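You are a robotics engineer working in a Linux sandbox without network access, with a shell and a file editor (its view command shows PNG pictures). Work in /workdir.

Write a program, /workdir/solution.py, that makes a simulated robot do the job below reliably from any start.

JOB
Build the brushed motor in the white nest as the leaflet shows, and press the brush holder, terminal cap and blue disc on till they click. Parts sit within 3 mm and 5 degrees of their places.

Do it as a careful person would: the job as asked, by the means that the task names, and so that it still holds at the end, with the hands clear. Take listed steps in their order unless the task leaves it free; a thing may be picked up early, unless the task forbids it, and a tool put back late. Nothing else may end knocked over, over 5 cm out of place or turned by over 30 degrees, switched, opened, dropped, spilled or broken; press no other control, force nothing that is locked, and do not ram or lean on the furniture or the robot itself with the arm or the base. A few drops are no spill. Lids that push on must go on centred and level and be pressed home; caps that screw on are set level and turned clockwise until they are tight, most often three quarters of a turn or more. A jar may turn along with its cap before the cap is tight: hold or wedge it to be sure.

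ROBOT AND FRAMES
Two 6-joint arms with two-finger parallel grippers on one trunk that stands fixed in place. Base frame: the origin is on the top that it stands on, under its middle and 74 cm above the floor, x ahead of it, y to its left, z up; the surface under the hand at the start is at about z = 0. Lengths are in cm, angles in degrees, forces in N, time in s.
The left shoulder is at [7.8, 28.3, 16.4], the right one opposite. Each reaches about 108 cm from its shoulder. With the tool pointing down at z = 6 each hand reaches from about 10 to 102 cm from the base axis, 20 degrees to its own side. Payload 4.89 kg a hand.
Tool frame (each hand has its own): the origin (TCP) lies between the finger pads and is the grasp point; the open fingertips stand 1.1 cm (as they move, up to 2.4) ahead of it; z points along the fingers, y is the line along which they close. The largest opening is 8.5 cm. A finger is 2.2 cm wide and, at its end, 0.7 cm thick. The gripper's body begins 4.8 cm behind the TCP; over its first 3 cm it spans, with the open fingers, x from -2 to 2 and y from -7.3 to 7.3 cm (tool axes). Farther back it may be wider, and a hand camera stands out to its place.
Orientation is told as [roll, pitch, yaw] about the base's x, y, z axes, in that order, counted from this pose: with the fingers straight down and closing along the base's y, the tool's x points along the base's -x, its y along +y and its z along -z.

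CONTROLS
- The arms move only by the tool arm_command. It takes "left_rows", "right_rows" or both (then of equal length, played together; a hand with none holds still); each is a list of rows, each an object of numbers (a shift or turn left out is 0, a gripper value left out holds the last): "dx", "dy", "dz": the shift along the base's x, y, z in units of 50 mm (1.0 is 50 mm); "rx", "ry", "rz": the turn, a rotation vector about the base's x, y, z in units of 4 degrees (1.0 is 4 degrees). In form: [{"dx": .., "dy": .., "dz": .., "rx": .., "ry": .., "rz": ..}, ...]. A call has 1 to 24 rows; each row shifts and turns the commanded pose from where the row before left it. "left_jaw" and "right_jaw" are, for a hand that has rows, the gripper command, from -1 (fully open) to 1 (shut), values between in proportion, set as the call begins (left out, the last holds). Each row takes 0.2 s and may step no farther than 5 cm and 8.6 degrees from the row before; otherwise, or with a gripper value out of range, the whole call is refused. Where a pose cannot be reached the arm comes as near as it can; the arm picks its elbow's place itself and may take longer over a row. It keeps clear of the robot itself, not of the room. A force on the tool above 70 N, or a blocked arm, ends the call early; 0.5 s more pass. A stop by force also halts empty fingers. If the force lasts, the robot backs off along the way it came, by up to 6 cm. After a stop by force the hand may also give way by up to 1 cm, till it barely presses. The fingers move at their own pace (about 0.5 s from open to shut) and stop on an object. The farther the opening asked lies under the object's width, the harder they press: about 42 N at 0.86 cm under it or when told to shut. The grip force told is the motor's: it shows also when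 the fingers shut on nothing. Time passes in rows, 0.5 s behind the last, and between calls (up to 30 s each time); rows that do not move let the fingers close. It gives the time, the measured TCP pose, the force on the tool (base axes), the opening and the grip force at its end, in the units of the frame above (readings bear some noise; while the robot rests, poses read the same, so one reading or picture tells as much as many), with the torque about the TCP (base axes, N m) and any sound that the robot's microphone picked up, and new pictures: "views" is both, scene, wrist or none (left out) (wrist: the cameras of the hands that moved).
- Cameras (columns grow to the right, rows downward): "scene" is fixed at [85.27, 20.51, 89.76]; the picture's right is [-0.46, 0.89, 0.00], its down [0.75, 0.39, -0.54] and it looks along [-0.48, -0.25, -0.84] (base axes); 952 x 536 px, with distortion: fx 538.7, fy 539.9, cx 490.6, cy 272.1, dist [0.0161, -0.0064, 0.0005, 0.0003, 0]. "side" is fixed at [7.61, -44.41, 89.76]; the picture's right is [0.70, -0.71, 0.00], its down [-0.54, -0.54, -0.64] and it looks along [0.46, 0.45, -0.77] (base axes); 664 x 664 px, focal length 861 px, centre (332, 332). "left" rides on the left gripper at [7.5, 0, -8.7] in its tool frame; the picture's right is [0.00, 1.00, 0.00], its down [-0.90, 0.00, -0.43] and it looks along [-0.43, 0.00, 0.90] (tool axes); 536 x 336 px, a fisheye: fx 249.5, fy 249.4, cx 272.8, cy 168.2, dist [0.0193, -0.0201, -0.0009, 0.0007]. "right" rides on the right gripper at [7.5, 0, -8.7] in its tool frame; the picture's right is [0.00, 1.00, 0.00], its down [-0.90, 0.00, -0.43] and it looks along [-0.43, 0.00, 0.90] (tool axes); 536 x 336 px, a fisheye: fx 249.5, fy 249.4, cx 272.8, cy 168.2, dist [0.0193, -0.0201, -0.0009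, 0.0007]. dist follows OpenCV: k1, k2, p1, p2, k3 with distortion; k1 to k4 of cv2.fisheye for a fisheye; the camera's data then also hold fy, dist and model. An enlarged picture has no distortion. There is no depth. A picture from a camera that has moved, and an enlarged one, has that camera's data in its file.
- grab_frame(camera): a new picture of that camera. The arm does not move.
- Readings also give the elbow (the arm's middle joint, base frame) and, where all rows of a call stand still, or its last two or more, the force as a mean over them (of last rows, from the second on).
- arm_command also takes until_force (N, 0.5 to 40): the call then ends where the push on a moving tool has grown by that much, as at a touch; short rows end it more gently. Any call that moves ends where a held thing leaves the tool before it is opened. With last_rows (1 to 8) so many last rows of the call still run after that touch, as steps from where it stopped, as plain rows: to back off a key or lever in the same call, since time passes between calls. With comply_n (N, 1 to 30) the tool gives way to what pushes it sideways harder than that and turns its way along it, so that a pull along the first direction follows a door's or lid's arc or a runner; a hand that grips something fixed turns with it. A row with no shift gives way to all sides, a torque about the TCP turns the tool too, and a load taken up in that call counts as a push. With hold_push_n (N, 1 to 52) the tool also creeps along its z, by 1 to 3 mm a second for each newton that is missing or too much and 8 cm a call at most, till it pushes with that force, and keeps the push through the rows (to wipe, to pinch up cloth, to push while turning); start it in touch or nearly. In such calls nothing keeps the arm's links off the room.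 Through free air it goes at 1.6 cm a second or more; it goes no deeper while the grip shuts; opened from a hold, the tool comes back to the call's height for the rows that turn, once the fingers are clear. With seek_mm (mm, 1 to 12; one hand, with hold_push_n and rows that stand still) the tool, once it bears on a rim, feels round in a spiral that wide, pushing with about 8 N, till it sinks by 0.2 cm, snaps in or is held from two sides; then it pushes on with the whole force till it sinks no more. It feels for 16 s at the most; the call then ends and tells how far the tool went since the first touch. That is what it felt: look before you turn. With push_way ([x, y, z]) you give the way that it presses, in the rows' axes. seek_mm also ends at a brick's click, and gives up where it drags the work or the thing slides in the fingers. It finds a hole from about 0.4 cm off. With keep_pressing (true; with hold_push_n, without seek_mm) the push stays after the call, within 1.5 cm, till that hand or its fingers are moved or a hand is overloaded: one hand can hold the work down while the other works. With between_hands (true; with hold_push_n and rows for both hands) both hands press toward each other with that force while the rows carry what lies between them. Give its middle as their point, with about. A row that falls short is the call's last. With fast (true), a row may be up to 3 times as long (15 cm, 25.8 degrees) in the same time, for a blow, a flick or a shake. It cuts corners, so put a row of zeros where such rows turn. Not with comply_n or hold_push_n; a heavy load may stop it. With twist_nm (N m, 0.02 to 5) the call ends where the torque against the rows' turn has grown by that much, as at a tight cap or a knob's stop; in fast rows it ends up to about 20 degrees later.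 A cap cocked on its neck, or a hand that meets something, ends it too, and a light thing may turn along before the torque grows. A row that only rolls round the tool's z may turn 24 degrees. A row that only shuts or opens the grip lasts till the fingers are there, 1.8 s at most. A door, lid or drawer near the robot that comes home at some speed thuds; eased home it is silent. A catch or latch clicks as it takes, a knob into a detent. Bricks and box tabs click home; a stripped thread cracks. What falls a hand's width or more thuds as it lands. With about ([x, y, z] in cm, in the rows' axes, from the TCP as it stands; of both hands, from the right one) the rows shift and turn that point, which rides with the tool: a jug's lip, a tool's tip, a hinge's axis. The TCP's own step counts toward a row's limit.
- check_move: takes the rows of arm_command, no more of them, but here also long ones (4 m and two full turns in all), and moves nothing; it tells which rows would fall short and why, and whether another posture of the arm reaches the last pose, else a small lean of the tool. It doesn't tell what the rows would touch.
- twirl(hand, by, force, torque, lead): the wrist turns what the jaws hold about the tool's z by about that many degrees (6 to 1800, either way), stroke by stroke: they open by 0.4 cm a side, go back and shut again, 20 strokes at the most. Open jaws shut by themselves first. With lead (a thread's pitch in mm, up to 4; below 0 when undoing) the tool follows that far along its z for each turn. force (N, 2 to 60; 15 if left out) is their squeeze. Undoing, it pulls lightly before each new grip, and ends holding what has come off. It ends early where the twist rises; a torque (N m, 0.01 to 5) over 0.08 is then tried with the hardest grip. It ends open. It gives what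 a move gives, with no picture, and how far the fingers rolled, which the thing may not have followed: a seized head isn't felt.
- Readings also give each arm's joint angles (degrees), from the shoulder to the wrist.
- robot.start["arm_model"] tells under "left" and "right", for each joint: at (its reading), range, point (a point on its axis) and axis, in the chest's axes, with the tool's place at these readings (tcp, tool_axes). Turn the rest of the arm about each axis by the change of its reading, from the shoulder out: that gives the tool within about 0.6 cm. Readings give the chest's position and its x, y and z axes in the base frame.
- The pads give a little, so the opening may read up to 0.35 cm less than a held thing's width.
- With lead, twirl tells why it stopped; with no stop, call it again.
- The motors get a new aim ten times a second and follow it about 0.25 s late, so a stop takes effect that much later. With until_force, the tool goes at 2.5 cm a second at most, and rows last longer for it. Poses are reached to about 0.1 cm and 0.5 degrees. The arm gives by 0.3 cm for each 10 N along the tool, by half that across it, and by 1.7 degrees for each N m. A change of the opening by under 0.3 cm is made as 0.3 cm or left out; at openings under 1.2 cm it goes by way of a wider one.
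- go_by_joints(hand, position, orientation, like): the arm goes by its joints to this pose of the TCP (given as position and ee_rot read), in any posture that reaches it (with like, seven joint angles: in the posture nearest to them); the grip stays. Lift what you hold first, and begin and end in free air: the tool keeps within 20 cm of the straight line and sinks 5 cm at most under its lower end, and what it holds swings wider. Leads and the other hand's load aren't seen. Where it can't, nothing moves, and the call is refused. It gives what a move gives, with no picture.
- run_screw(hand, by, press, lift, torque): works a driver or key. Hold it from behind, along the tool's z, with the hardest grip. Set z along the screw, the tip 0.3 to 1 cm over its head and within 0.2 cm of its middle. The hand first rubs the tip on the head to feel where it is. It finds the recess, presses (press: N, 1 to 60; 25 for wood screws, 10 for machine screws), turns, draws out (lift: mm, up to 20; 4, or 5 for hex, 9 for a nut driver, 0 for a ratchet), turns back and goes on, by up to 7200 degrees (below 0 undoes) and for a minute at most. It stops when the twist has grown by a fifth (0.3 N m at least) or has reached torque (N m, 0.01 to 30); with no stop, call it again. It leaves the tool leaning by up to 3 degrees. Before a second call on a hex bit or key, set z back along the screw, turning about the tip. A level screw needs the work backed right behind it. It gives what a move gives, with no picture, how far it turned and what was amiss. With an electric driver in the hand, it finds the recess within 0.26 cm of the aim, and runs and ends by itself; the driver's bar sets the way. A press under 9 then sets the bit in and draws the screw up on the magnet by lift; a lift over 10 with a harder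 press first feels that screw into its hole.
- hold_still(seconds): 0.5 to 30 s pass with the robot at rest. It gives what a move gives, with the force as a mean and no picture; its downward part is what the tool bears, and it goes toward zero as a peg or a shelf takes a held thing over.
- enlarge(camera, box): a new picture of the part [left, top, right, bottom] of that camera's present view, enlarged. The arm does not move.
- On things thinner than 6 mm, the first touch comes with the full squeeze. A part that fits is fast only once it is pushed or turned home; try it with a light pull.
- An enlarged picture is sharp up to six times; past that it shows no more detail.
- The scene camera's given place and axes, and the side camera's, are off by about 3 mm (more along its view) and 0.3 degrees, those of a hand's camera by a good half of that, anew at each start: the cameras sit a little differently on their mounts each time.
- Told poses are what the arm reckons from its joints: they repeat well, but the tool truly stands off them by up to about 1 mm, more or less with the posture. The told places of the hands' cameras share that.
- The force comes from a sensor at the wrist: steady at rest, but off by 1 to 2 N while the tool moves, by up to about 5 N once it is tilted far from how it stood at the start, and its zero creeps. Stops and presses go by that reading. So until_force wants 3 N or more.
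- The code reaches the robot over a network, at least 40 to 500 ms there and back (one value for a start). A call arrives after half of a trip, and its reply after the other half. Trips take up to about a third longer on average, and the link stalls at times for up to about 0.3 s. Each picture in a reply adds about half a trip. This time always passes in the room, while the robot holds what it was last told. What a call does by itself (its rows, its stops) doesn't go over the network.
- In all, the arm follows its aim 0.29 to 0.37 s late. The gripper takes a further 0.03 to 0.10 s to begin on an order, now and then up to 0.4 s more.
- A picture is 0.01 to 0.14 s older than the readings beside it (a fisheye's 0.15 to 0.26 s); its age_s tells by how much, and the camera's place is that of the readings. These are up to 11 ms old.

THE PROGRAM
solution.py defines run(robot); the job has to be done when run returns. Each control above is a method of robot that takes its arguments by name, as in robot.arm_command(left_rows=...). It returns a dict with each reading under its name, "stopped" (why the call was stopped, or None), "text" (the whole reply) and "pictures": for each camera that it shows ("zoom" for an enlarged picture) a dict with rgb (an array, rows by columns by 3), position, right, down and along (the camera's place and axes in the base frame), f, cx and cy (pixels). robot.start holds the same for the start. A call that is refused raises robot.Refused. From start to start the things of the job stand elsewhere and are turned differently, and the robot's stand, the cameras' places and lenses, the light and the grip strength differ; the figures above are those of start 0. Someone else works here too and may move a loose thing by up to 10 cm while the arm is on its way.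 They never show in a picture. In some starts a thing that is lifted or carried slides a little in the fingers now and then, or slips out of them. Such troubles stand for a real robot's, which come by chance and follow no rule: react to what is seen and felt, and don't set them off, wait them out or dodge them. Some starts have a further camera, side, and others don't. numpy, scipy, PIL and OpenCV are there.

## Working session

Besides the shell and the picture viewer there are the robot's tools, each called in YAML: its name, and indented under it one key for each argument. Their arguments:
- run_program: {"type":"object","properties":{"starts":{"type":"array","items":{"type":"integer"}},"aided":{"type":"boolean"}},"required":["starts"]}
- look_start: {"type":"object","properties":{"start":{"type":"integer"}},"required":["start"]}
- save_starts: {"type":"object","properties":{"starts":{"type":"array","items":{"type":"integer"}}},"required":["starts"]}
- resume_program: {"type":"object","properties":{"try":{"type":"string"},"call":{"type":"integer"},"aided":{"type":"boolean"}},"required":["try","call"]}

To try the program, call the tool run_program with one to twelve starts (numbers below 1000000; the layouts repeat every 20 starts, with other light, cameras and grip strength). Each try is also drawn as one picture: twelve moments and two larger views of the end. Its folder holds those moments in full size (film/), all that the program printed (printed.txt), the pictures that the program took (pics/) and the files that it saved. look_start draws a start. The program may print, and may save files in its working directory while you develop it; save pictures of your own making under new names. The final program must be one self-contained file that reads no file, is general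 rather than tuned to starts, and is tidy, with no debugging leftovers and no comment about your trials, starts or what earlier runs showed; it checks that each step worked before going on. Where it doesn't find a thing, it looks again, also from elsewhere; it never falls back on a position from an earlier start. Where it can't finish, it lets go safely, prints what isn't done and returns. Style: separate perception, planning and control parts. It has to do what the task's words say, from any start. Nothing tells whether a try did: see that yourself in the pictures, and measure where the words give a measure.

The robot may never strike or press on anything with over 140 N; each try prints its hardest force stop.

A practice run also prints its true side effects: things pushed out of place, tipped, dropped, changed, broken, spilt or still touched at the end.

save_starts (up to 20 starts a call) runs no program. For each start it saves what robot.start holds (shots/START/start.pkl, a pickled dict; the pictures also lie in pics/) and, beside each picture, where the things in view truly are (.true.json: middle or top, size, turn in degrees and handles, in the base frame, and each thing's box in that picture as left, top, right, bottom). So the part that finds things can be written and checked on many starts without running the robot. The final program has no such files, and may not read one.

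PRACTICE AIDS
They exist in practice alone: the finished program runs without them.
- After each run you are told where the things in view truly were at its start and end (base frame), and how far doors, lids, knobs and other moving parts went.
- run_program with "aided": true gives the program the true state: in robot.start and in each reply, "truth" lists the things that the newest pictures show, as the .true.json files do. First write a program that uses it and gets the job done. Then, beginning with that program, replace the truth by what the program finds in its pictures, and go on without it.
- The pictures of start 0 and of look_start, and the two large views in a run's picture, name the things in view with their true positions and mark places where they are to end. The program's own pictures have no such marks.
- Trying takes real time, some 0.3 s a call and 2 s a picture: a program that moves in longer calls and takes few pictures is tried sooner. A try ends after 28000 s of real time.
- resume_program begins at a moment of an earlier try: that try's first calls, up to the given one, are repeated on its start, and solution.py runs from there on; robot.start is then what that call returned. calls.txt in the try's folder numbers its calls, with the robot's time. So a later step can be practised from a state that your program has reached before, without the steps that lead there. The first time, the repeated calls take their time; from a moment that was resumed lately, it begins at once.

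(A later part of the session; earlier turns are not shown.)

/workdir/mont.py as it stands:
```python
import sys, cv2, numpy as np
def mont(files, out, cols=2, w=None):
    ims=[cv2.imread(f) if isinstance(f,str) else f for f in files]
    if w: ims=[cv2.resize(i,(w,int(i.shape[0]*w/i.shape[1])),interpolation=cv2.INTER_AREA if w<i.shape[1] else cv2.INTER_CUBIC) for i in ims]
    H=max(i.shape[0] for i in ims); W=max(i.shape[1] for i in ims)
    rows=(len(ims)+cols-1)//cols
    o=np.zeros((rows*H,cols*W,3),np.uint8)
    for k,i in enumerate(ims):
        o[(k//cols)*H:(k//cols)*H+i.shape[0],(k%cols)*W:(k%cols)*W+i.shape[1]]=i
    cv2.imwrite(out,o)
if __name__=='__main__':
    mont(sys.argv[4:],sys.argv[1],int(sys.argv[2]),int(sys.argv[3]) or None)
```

```bash
cd /workdir && ls && cat build.sh && cat src/p1_model.py src/p2_perception.py src/p3_planning.py src/p4_control.py
```

```text
build.sh
dev_survey.py
geo.py
geo2.py
geo3.py
lib0.py
mont.py
pics
runs
shots
solution.py
src
start0
t.py
vis0.py
#!/bin/bash
cd /workdir; python3 - "$@" <<'P'
import sys,glob
s='\n\n'.join(open(f).read().rstrip('\n')+'\n' for f in sorted(glob.glob('src/p*.py'))+sys.argv[1:])
open('solution.py','w').write(s)
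compile(s,'solution.py','exec')
P
"""Builds the brushed motor M42 in its nest, in the order of the leaflet.

Lengths are in cm, angles in degrees and forces in N; places are in the base frame.
The file has five parts: model, perception, planning, control and the job itself.
"""
import math
from dataclasses import dataclass, field, replace

import cv2
import numpy as np
from scipy import ndimage
from scipy.optimize import least_squares
from scipy.spatial.transform import Rotation

# ======================================================================================
# Model: frames, the robot's measures and the parts' measures
# ======================================================================================

UP = np.array([0.0, 0.0, 1.0])
FINGERS_DOWN = np.diag([-1.0, 1.0, -1.0])
SIDES = {"left": 1, "right": -1}
FULL_OPENING = 8.5
FINGER_HALF_WIDTH = 1.1
WRIST_OFFSET = 13.3  # how far the tool stands beside the plane in which an arm folds


def turn(vector):
    """The rotation matrix of a rotation vector in degrees."""
    return Rotation.from_rotvec(np.radians(vector)).as_matrix()


def turn_between(start, end):
    """The rotation vector that takes one set of axes to another."""
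    return np.degrees(Rotation.from_matrix(end @ start.T).as_rotvec())


def swing_onto(start, end):
    """The shortest rotation that takes one unit vector to another."""
    normal = np.cross(start, end)
    sine = np.linalg.norm(normal)
    if sine < 1e-9:
        return np.eye(3) if start @ end > 0 else turn([180, 0, 0])
    return turn(normal / sine * math.degrees(math.atan2(sine, start @ end)))


def wrap(angle, period=360.0):
    return (angle + period / 2) % period - period / 2


def heading(angle):
    return np.array([math.cos(math.radians(angle)), math.sin(math.radians(angle)), 0.0])


def bearing(vector):
    return math.degrees(math.atan2(vector[1], vector[0]))


def tool_axes(yaw, pitch=0.0):
    """The tool pointing down, leaning by pitch about its closing line and turned by yaw."""
    return turn([0, 0, yaw]) @ turn([0, pitch, 0]) @ FINGERS_DOWN


def tip_reach(opening):
    """How far the fingertips stand ahead of the TCP; they swing on 5.7 cm links."""
    return math.sqrt(5.715 ** 2 - (opening / 2 - 0.5) ** 2) - 3.26


@dataclass
class Pose:
    """A place and three axes (the matrix's columns)."""
    p: np.ndarray
    R: np.ndarray = field(default_factory=lambda: np.eye(3))

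    def __post_init__(self):
        self.p = np.array(self.p, float)

    def __matmul__(self, other):
        return Pose(self.p + self.R @ other.p, self.R @ other.R)

    def inverse(self):
        return Pose(-self.R.T @ self.p, self.R.T)

    def to_outer(self, points):
        return np.asarray(points) @ self.R.T + self.p

    def to_inner(self, points):
        return (np.asarray(points) - self.p) @ self.R

    def shifted(self, shift):
        return Pose(self.p + shift, self.R)

    def at_height(self, z):
        return Pose([self.p[0], self.p[1], z], self.R)

    def toward(self, other, share):
        return Pose(self.p + share * (other.p - self.p),
                    turn(share * turn_between(self.R, other.R)) @ self.R)

    @property
    def yaw(self):
        """The turn about the vertical, read from the y axis."""
        return bearing(self.R[:, 1]) - 90

    @property
    def tilt(self):
        """The angle between the z axis and the vertical."""
        return math.degrees(math.acos(np.clip(self.R[2, 2], -1, 1)))
def camera_pose(shot):
    u, _, vt = np.linalg.svd(np.array([shot["right"], shot["down"], shot["along"]], float).T)
    return Pose(shot["position"], u @ vt)


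def lens_pixels(lens, tangents):
    """Where directions fall in a hand camera's plain picture."""
    radius = np.linalg.norm(tangents, axis=-1, keepdims=True) + 1e-9
    if lens.get("model") == "fisheye":
        angle = np.arctan(radius)
        bent = angle * (1 + sum(k * angle ** (2 * i + 2) for i, k in enumerate(lens["dist"])))
        tangents = tangents * bent / radius
    return np.array([lens["cx"], lens["cy"]]) + lens["f"] * tangents


class View:
    def __init__(self, shot, mount_error, hand, opening):
        self.shot, self.hand, self.opening = shot, hand, opening
def arm_polar(arm, point):
    """The arm's swing about its base, and its stretch, with the tool over the point."""
    offset = (np.asarray(point) - arm.base)[:2]
    distance = max(np.linalg.norm(offset), WRIST_OFFSET)
    swing = bearing(offset) + SIDES[arm.side] * math.degrees(math.asin(WRIST_OFFSET / distance))
    return swing, math.sqrt(distance ** 2 - WRIST_OFFSET ** 2)


def arc_path(arm, swing, stretch, height):
    """Poses that take the hand straight up, then round the arm's base."""
    swing0, stretch0 = arm_polar(arm, arm.aim.p)
    twist0 = wrap(arm.aim.yaw - swing0)
    path = [arm.aim.at_height(height)]
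    count = math.ceil(max(abs(swing - swing0) / 4, abs(stretch - stretch0) / 2.5,
                          abs(swing - swing0 - twist0) / 7.5, 1))
    for share in np.linspace(0, 1, count + 1)[1:]:
        angle = swing0 + share * (swing - swing0)
        place = (arm.base + (stretch0 + share * (stretch - stretch0)) * heading(angle)
                 + WRIST_OFFSET * heading(angle - 90 * SIDES[arm.side]) + height * UP)
        path.append(Pose(place, tool_axes(angle + (1 - share) * twist0)))
    return path
# ======================================================================================
# Control: moving, gripping and taking pictures
# ======================================================================================

ROW_SHIFT, ROW_TURN, MOST_ROWS = 5.0, 4.0, 24  # the rows' units, and rows in a call


def row(shift=(0, 0, 0), rotation=(0, 0, 0)):
    values = [*np.divide(shift, ROW_SHIFT), *np.divide(rotation, ROW_TURN)]
    return dict(zip(("dx", "dy", "dz", "rx", "ry", "rz"), map(float, values)))


def rows_between(start, end, step, turn_step):
    shift, rotation = end.p - start.p, turn_between(start.R, end.R)
    count = math.ceil(max(np.linalg.norm(shift) / step, np.linalg.norm(rotation) / turn_step, 1))
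    return [row(shift / count, rotation / count)] * count


class Arm:
    """One arm with its gripper and its camera."""

    def __init__(self, robot, side):
        self.robot, self.side = robot, side
        self.base = np.array([*robot.start["arm_model"][side]["point"][0][:2], 0.0])
        self.reading = robot.start
        self.aim = self.pose
        self.lens = robot.start["pictures"][side]
        self.camera_on_tool = self.pose.inverse() @ camera_pose(self.lens)
        self.mount_error = Pose([0, 0, 0])
        self.heard = []

    @property
    def pose(self):
        angles = self.reading[f"{self.side}_ee_rot"]
        axes = Rotation.from_euler("xyz", angles, degrees=True).as_matrix() @ FINGERS_DOWN
        return Pose(self.reading[f"{self.side}_position"], axes)

    @property
    def opening(self):
        return self.reading[f"{self.side}_opening"]

    @property
    def force(self):
        return np.array(self.reading[f"{self.side}_contact_force"])

    def command(self, rows, opening=None, **options):
        """Sends one call and keeps track of the commanded pose; returns why it stopped."""
        if opening is not None:
            options[f"{self.side}_jaw"] = float(np.clip(1 - 2 * opening / FULL_OPENING, -1, 1))
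        self.reading = self.robot.arm_command(**{f"{self.side}_rows": rows}, **options)
        self.heard += [line for line in self.reading["text"].splitlines() if "heard" in line]
        for r in rows:
            self.aim = Pose(self.aim.p + ROW_SHIFT * np.array([r["dx"], r["dy"], r["dz"]]),
                            turn(ROW_TURN * np.array([r["rx"], r["ry"], r["rz"]])) @ self.aim.R)
        # The joints land a little beside their aim, so small differences are averaged.
        measured = self.pose
        gap = measured.p - self.aim.p
        twist = np.linalg.norm(turn_between(self.aim.R, measured.R))
        self.aim = Pose(self.aim.p + gap * np.where(abs(gap) < 0.15, 0.3, 1.0),
                        self.aim.toward(measured, 0.3 if twist < 1 else 1.0).R)
        return self.reading["stopped"]

    def follow(self, path, step=4.0, opening=None, rest_between=True):
        """Goes through the poses in free air and comes to rest; returns whether it arrived."""
        rows, here = [], self.aim
        for pose in path:
            rows += rows_between(here, pose, step, 8.0) + [row()] * rest_between
            here = pose
        rows.append(row())
        for first in range(0, len(rows), MOST_ROWS):
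            if self.command(rows[first:first + MOST_ROWS], opening):
                return False
        return np.linalg.norm(self.pose.p - path[-1].p) < 0.5

    def can_follow(self, path):
        """Whether the arm reaches all of the path without meeting the robot itself."""
        rows, here = [], self.aim
        for pose in path:
            rows += rows_between(here, pose, 200.0, 180.0)
            here = pose
        try:
            reply = self.robot.check_move(**{f"{self.side}_rows": rows})
        except self.robot.Refused:
            return False
        return "fall short" not in reply["text"]

    def feel_to(self, pose, force):
        """Goes straight to the pose until something pushes back; returns whether it did."""
        length = np.linalg.norm(pose.p - self.aim.p)
        rows = rows_between(self.aim, pose, max(0.25, length / (MOST_ROWS - 1)), 2.0)
        return bool(self.command(rows, until_force=force))

    def set_opening(self, opening):
        self.command([row()], opening)

    def picture(self, u, v, half):
        """An enlarged view; u, v and half are tangents of angles from the camera's axis."""
        height, width = self.lens["rgb"].shape[:2]
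        ends = lens_pixels(self.lens, np.array([[u - half, v], [u + half, v]]))
        left = float(np.clip(ends[0, 0], 0, width - 20))
        right = float(np.clip(ends[1, 0], left + 16, width))
        middle = float(np.clip(ends[:, 1].mean(), 6, height - 6))
        reply = self.robot.enlarge(camera=self.side, box=[left, middle - 6, right, middle + 6])
        shot = reply["pictures"]["zoom"]
        hand = camera_pose(shot) @ self.camera_on_tool.inverse()
        return View(shot, self.mount_error, hand, self.opening)

    def look_at(self, point, radius):
        """An enlarged view of a ball around the point."""
        x, y, z = (self.pose @ self.camera_on_tool).to_inner(point)
        return self.picture(x / z, y / z, radius * math.hypot(x, y, z) / z ** 2)

    def look_around(self):
        """A wide view of the bench under and around the hand."""
        return self.picture(0.0, -0.55, 0.72)
```

```bash
cd /workdir && cat vis0.py && cat dev_survey.py && cat lib0.py
```

```text
import numpy as np, cv2
from scipy.spatial.transform import Rotation as Rot
from scipy.ndimage import map_coordinates, gaussian_filter
class V:
    def __init__(s,p,m=None):
        s.p=p; s.rgb=p['rgb']; s.f=p['f']; s.c=np.array([p['cx'],p['cy']])
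        R=np.array([p['right'],p['down'],p['along']]).T
        u,_,vt=np.linalg.svd(R); s.R0=u@vt; s.t0=np.array(p['position'],float); s.set(m)
    def set(s,m):
        if m is None: m=np.zeros(6)
        s.R=s.R0@Rot.from_rotvec(np.radians(m[3:])).as_matrix(); s.t=s.t0+s.R0@m[:3]; return s
    def proj(s,P):
        v=(np.asarray(P)-s.t)@s.R
        return s.c+s.f*v[...,:2]/v[...,2:]
    def ray(s,uv):
        uv=np.asarray(uv,float); d=np.concatenate([(uv-s.c)/s.f,np.ones(uv.shape[:-1]+(1,))],-1)
        return d@s.R.T
    def hit(s,uv,z):
        d=s.ray(uv); return s.t+d*((z-s.t[2])/d[...,2:])
    def samp(s,P):
        uv=s.proj(P).astype(np.float32); return cv2.remap(s.rgb,uv[...,0],uv[...,1],cv2.INTER_LINEAR)
    def rect(s,c,half,res):
        g=np.arange(-half,half+res/2,res); X,Y=np.meshgrid(g,g,indexing='ij')
        return s.samp(np.stack([X+c[0],Y+c[1],X*0+c[2]],-1))
def feat(rgb,s=1.0):
    g=np.sqrt(rgb.astype(np.float32)/255+0.01)
    return cv2.GaussianBlur(g,(0,0),s)
def ring(c,r,n=90):
    a=np.linspace(0,2*np.pi,n,endpoint=False); return np.stack([c[0]+r*np.cos(a),c[1]+r*np.sin(a),c[2]+0*a],-1)
def normals(uv):
    t=np.roll(uv,-1,-2)-np.roll(uv,1,-2); n=np.stack([t[...,1],-t[...,0]],-1); n/=np.linalg.norm(n,axis=-1,keepdims=True)
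    s=np.sign(((uv-uv.mean(-2,keepdims=True))*n).sum((-1,-2)))
    return n*s[...,None,None]
def sample(F,uv):
    uv=uv.astype(np.float32); sh=uv.shape[:-1]; u=uv.reshape(-1,uv.shape[-2],2)
    return cv2.remap(F,u[...,0],u[...,1],cv2.INTER_LINEAR,borderMode=cv2.BORDER_REPLICATE).reshape(sh+(-1,))
def support(v,F,P):
    uv=v.proj(P); n=normals(uv); g=np.linalg.norm(sample(F,uv+n)-sample(F,uv-n),axis=-1)
    return np.minimum(g,0.08).mean(-1)
def snap(v,F,P,w):
    uv=v.proj(P); n=normals(uv); s=np.arange(-w-1,w+1.01,.25)
    pr=sample(F,uv[:,None]+n[:,None]*s[None,:,None]); g=np.linalg.norm(pr[:,4:]-pr[:,:-4],axis=-1); s=s[2:-2]
    k=g.argmax(1); ok=(k>0)&(k<g.shape[1]-1)&(g.max(1)>0.012); k=np.clip(k,1,g.shape[1]-2); i=np.arange(len(k))
    a,b,c=g[i,k-1],g[i,k],g[i,k+1]; d=s[k]+.25*np.clip(.5*(a-c)/(a-2*b+c-1e-9),-1,1)
    return uv+n*d[:,None],n,ok
def run(robot):
    import pickle
    L,R=Arm(robot,'left'),Arm(robot,'right'); out=[]
    print(L.follow(arc_path(L,140,52,38),4.8,rest_between=False))
    R.follow([R.aim.at_height(35)])
    def shot(a,x,y,z,yaw):
        ok=a.can_follow([Pose([x,y,z],tool_axes(yaw))])
        print(a.side,x,y,ok)
        if ok:
            a.follow([Pose([x,y,z],tool_axes(yaw))]); v=a.look_around(); out.append(dict(side=a.side,shot=v.shot,hand=(v.hand.p,v.hand.R),opening=v.opening))
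    for x,y in [(42,-18),(42,18),(22,20),(24,-14)]: shot(R,x,y,34,0)
    T={t['name']:t for t in robot.start['truth']}
    T.update({t['name']:t for t in robot.grab_frame(camera='right')['truth']})
    R.follow(arc_path(R,-140,52,38),4.8,rest_between=False)
    L.follow(arc_path(L,*arm_polar(L,[32,0,0]),38),4.8,rest_between=False)
    shot(L,22,-20,34,0)
    pickle.dump(dict(views=out,truth=T),open('survey.pkl','wb'))
import numpy as np, cv2, pickle, math
from scipy.spatial.transform import Rotation as Rot
R0=np.diag([-1.,1,-1])
def rot_of(rpy): return Rot.from_euler('xyz',rpy,degrees=True).as_matrix()@R0
def down(yaw,pitch=0,roll=0): return rot_of([roll,pitch,yaw])
class A:
    def __init__(s,robot):
        s.r=robot; s.last=robot.start
    def pose(s,h): return np.array(s.last[h+'_position']), rot_of(s.last[h+'_ee_rot'])
    def rows(s,p0,R0_,p,R,step=4.0,turn=8.0):
        d=np.array(p)-p0; w=Rot.from_matrix(R@R0_.T).as_rotvec(degrees=True)
        n=max(1,math.ceil(np.linalg.norm(d)/step),math.ceil(np.linalg.norm(w)/turn))
        return [dict(dx=d[0]/5/n,dy=d[1]/5/n,dz=d[2]/5/n,rx=w[0]/4/n,ry=w[1]/4/n,rz=w[2]/4/n) for _ in range(n)]
    def cmd(s,h,rows,jaw=None,**k):
        a={h+'_rows':rows}
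        if jaw is not None: a[h+'_jaw']=jaw
        s.last=s.r.arm_command(**a,**k); return s.last
    def go(s,h,p,R,step=4.0,**k):
        rows=s.rows(*s.pose(h),p,R,step)
        for i in range(0,len(rows),24):
            r=s.cmd(h,rows[i:i+24],**k)
            if r['stopped']: print('STOP',r['stopped']); break
        return r
    def st(s,h,tag=''):
        l=s.last; print(tag,l['time'],l[h+'_position'],l[h+'_ee_rot'],'F',l[h+'_contact_force'],'T',l[h+'_wrist_torque'],'o',l[h+'_opening'],l[h+'_grip_force'],l['stopped'])
def truth(r,name): return [t for t in r['truth'] if name in t['name']][0]
def cam_now(a,h):
    s=a.r.start; p=s['pictures'][h]
    P0=np.array(s[h+'_position']); Rt0=rot_of(s[h+'_ee_rot'])
    Rc=np.array([p['right'],p['down'],p['along']]).T
    P,R=a.pose(h)
    return P+R@Rt0.T@(p['position']-P0), R@Rt0.T@Rc, p
def zoom_at(a,h,c,rad):
    pos,Rc,p=cam_now(a,h)
    v=Rc.T@(np.array(c)-pos)
    if v[2]<=0: return None
    u=v[:2]/v[2]; w=rad/v[2]*np.sqrt(1+u@u)
    def fish(u):
        r=np.hypot(*u)+1e-9; t=np.arctan(r); k=p['dist']; td=t*(1+k[0]*t**2+k[1]*t**4+k[2]*t**6+k[3]*t**8)
        return np.array([p['cx']+p['f']*td*u[0]/r,p['cy']+p['fy']*td*u[1]/r])
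    m=fish(u)
    if not(10<m[0]<526 and 10<m[1]<326): return None
    l,r_,t,b=fish(u-[w,0])[0],fish(u+[w,0])[0],fish(u-[0,w])[1],fish(u+[0,w])[1]
    try: r=a.r.enlarge(camera=h,box=[float(l),float(t),float(r_),float(b)])
    except a.r.Refused as e:
        print('refused',e,[l,t,r_,b]); return None
    return r['pictures']['zoom']
BASE={'left':np.array([6.,42]),'right':np.array([6.,-42])}; SG={'left':1,'right':-1}
def polar(h,xy):
    d=np.array(xy[:2])-BASE[h]; D=np.hypot(*d); return math.degrees(math.atan2(d[1],d[0])+SG[h]*math.asin(min(1,13.3/D))), math.sqrt(max(D*D-13.3**2,0))
def unpolar(h,pan,r):
    a=math.radians(pan); return BASE[h]+r*np.array([math.cos(a),math.sin(a)])+13.3*SG[h]*np.array([math.sin(a),-math.cos(a)])
def swing(a,h,pan,r,z,yaw):
    P,R=a.pose(h); p0,r0=polar(h,P); y0=a.last[h+'_ee_rot'][2]; y0=p0+(y0-p0+180)%360-180
    n=int(max(abs(pan-p0)/4.5,abs(yaw-y0)/8,abs(r-r0)/2.5,abs(z-P[2])/2.5,1))+1; rows=[]
    for t in np.linspace(0,1,n+1)[1:]:
        Q=np.array([*unpolar(h,p0+t*(pan-p0),r0+t*(r-r0)),P[2]+t*(z-a.pose(h)[0][2])*0]); Q[2]=a.pose(h)[0][2]+t*(z-a.pose(h)[0][2]); S=down(y0+t*(yaw-y0))
        rows+=a.rows(P,R,Q,S,4.9,8.5); P,R=Q,S
    for i in range(0,len(rows),24):
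        r=a.cmd(h,rows[i:i+24])
        if r['stopped']: print('STOP',r['stopped']); break
```

```bash
cd /workdir && cat > t.py <<'E'
import pickle,cv2,numpy as np
rows=[]
for s in [20,21,22]:
    d=pickle.load(open(f'runs/009_start{s}/survey.pkl','rb'))
    rows.append(np.hstack([cv2.resize(v['shot']['rgb'],(400,400),interpolation=cv2.INTER_AREA) for v in d['views']]))
    print([ (v['shot']['f'],v['shot']['cx'],v['shot']['cy']) for v in d['views']][:1]); 
print(d['truth']); print(d['views'][0]['shot'].keys())
cv2.imwrite('pics/m.png',np.vstack(rows)[...,::-1])
E
python3 t.py
```

```text
[(368.4, 267.8, 458.8)]
[(368.4, 267.8, 458.8)]
[(368.4, 267.8, 458.8)]
{'large motor can': {'name': 'large motor can', 'centre': [20.3, 19.0, 3.0], 'size': [4.2, 4.2, 6.0], 'yaw': 128.0, 'tilt': 0, 'foot_top_z': [0.0, 6.0]}, 'flux sleeve': {'name': 'flux sleeve', 'centre': [10.7, 14.9, 1.6], 'size': [4.7, 4.7, 3.2], 'yaw': -15.0, 'tilt': 0, 'foot_top_z': [0.0, 3.2]}, 'ferrite magnet ring': {'name': 'ferrite magnet ring', 'centre': [25.7, 31.6, 1.8], 'size': [3.8, 3.8, 3.6], 'yaw': 60.0, 'tilt': 0, 'foot_top_z': [0.0, 3.6]}, 'large wound rotor': {'name': 'large wound rotor', 'centre': [22.0, -9.0, 6.3], 'size': [2.8, 2.8, 11.4], 'yaw': -90.0, 'tilt': 0, 'foot_top_z': [0.6, 12.0]}, 'brush holder': {'name': 'brush holder', 'centre': [27.6, -1.9, 0.8], 'size': [4.2, 4.2, 1.5], 'yaw': 37.0, 'tilt': 0, 'foot_top_z': [0.0, 1.5]}, 'terminal cap': {'name': 'terminal cap', 'centre': [22.6, -19.1, 0.8], 'size': [4.2, 4.2, 1.5], 'yaw': -46.0, 'tilt': 0, 'foot_top_z': [0.0, 1.5]}, 'speed sensor disc': {'name': 'speed sensor disc', 'centre': [14.3, -5.1, 0.7], 'size': [2.9, 2.9, 1.3], 'yaw': 23.0, 'tilt': 0, 'foot_top_z': [0.0, 1.3]}, 'leaflet': {'name': 'leaflet', 'centre': [43.4, 4.2, 13.3], 'size':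 [42.0, 19.3, 26.5], 'yaw': -94.0, 'tilt': 0, 'foot_top_z': [0.0, 26.5]}, 'parts bin': {'name': 'parts bin', 'centre': [50.5, 53.0, 3.0], 'size': [20.0, 12.0, 6.0], 'yaw': -93.0, 'tilt': 0, 'foot_top_z': [0.0, 6.0]}}
dict_keys(['position', 'right', 'down', 'along', 'f', 'cx', 'cy', 'age_s', 'rgb'])
```

View /workdir/pics/m.png

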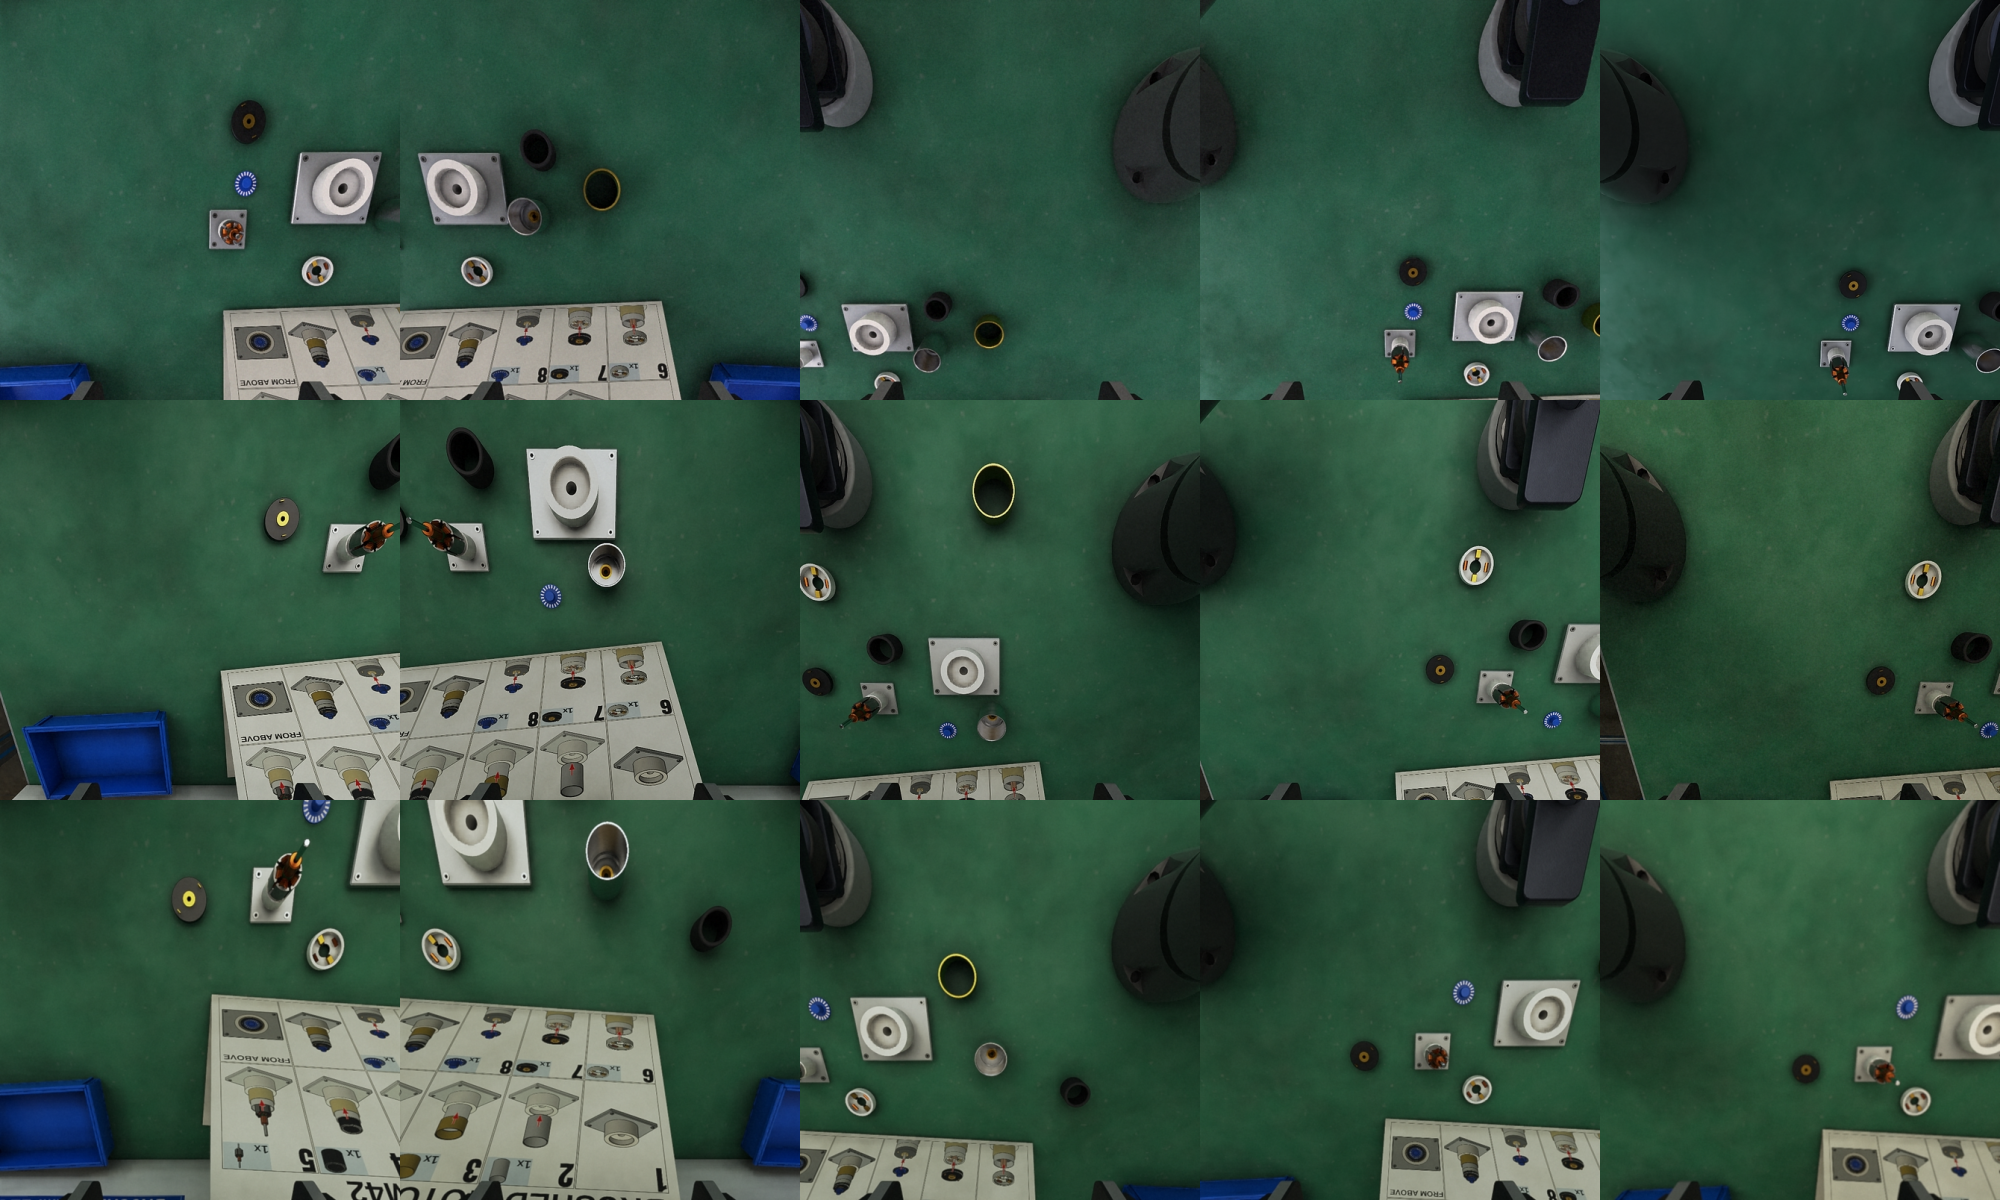

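View /workdir/start0/pics/000_scene.png

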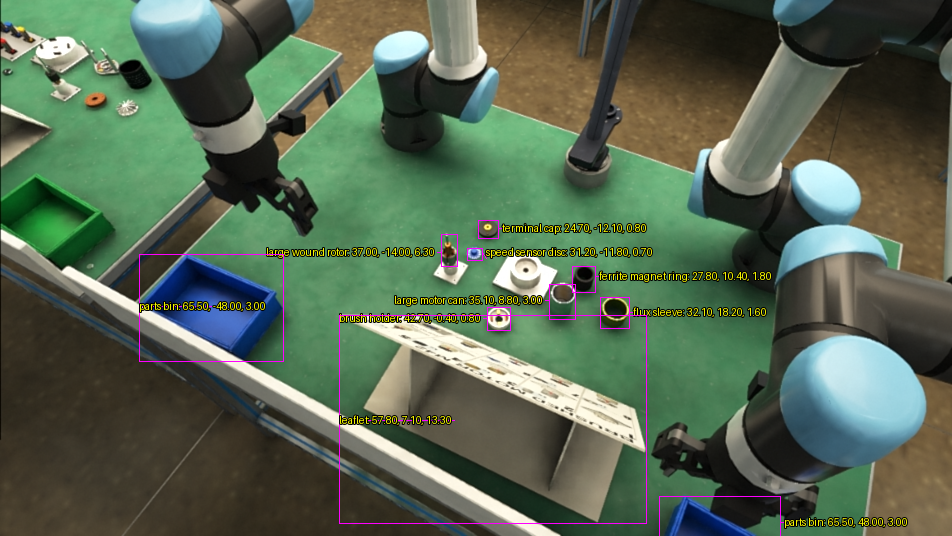

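```bash
cd /workdir && ls runs runs/007_start0 runs/007_start0/pics | head -120 && python3 mont.py pics/m.png 7 280 $(ls runs/007_start0/pics/*zoom*.png | head -42)
```

```text
runs:
002_start12
003_start0
004_start0
005_start0
006_start0
007_start0
008_start3
009_start20
009_start21
009_start22
009_start23
009_start24
009_start25
009_start26
009_start27
009_start28
009_start29
009_start30
009_start31

runs/007_start0:
calls.txt
film
film.png
pics
printed.txt
solution.py

runs/007_start0/pics:
000_left.json
000_left.png
000_right.json
000_right.png
000_scene.json
000_scene.png
000_side.json
000_side.png
011_zoom.json
011_zoom.png
012_scene.json
012_scene.png
017_zoom.json
017_zoom.png
018_scene.json
018_scene.png
020_scene.json
020_scene.png
021_zoom.json
021_zoom.png
024_scene.json
024_scene.png
025_zoom.json
025_zoom.png
033_zoom.json
033_zoom.png
034_scene.json
034_scene.png
040_zoom.json
040_zoom.png
041_scene.json
041_scene.png
044_scene.json
044_scene.png
045_zoom.json
045_zoom.png
048_scene.json
048_scene.png
049_zoom.json
049_zoom.png
057_zoom.json
057_zoom.png
058_scene.json
058_scene.png
063_zoom.json
063_zoom.png
064_scene.json
064_scene.png
066_scene.json
066_scene.png
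067_zoom.json
067_zoom.png
070_scene.json
070_scene.png
071_zoom.json
071_zoom.png
079_zoom.json
079_zoom.png
080_scene.json
080_scene.png
085_zoom.json
085_zoom.png
086_scene.json
086_scene.png
089_scene.json
089_scene.png
090_zoom.json
090_zoom.png
093_scene.json
093_scene.png
094_zoom.json
094_zoom.png
102_zoom.json
102_zoom.png
103_scene.json
103_scene.png
109_zoom.json
109_zoom.png
110_scene.json
110_scene.png
112_scene.json
112_scene.png
117_scene.json
117_scene.png
118_zoom.json
118_zoom.png
121_scene.json
121_scene.png
122_zoom.json
122_zoom.png
```

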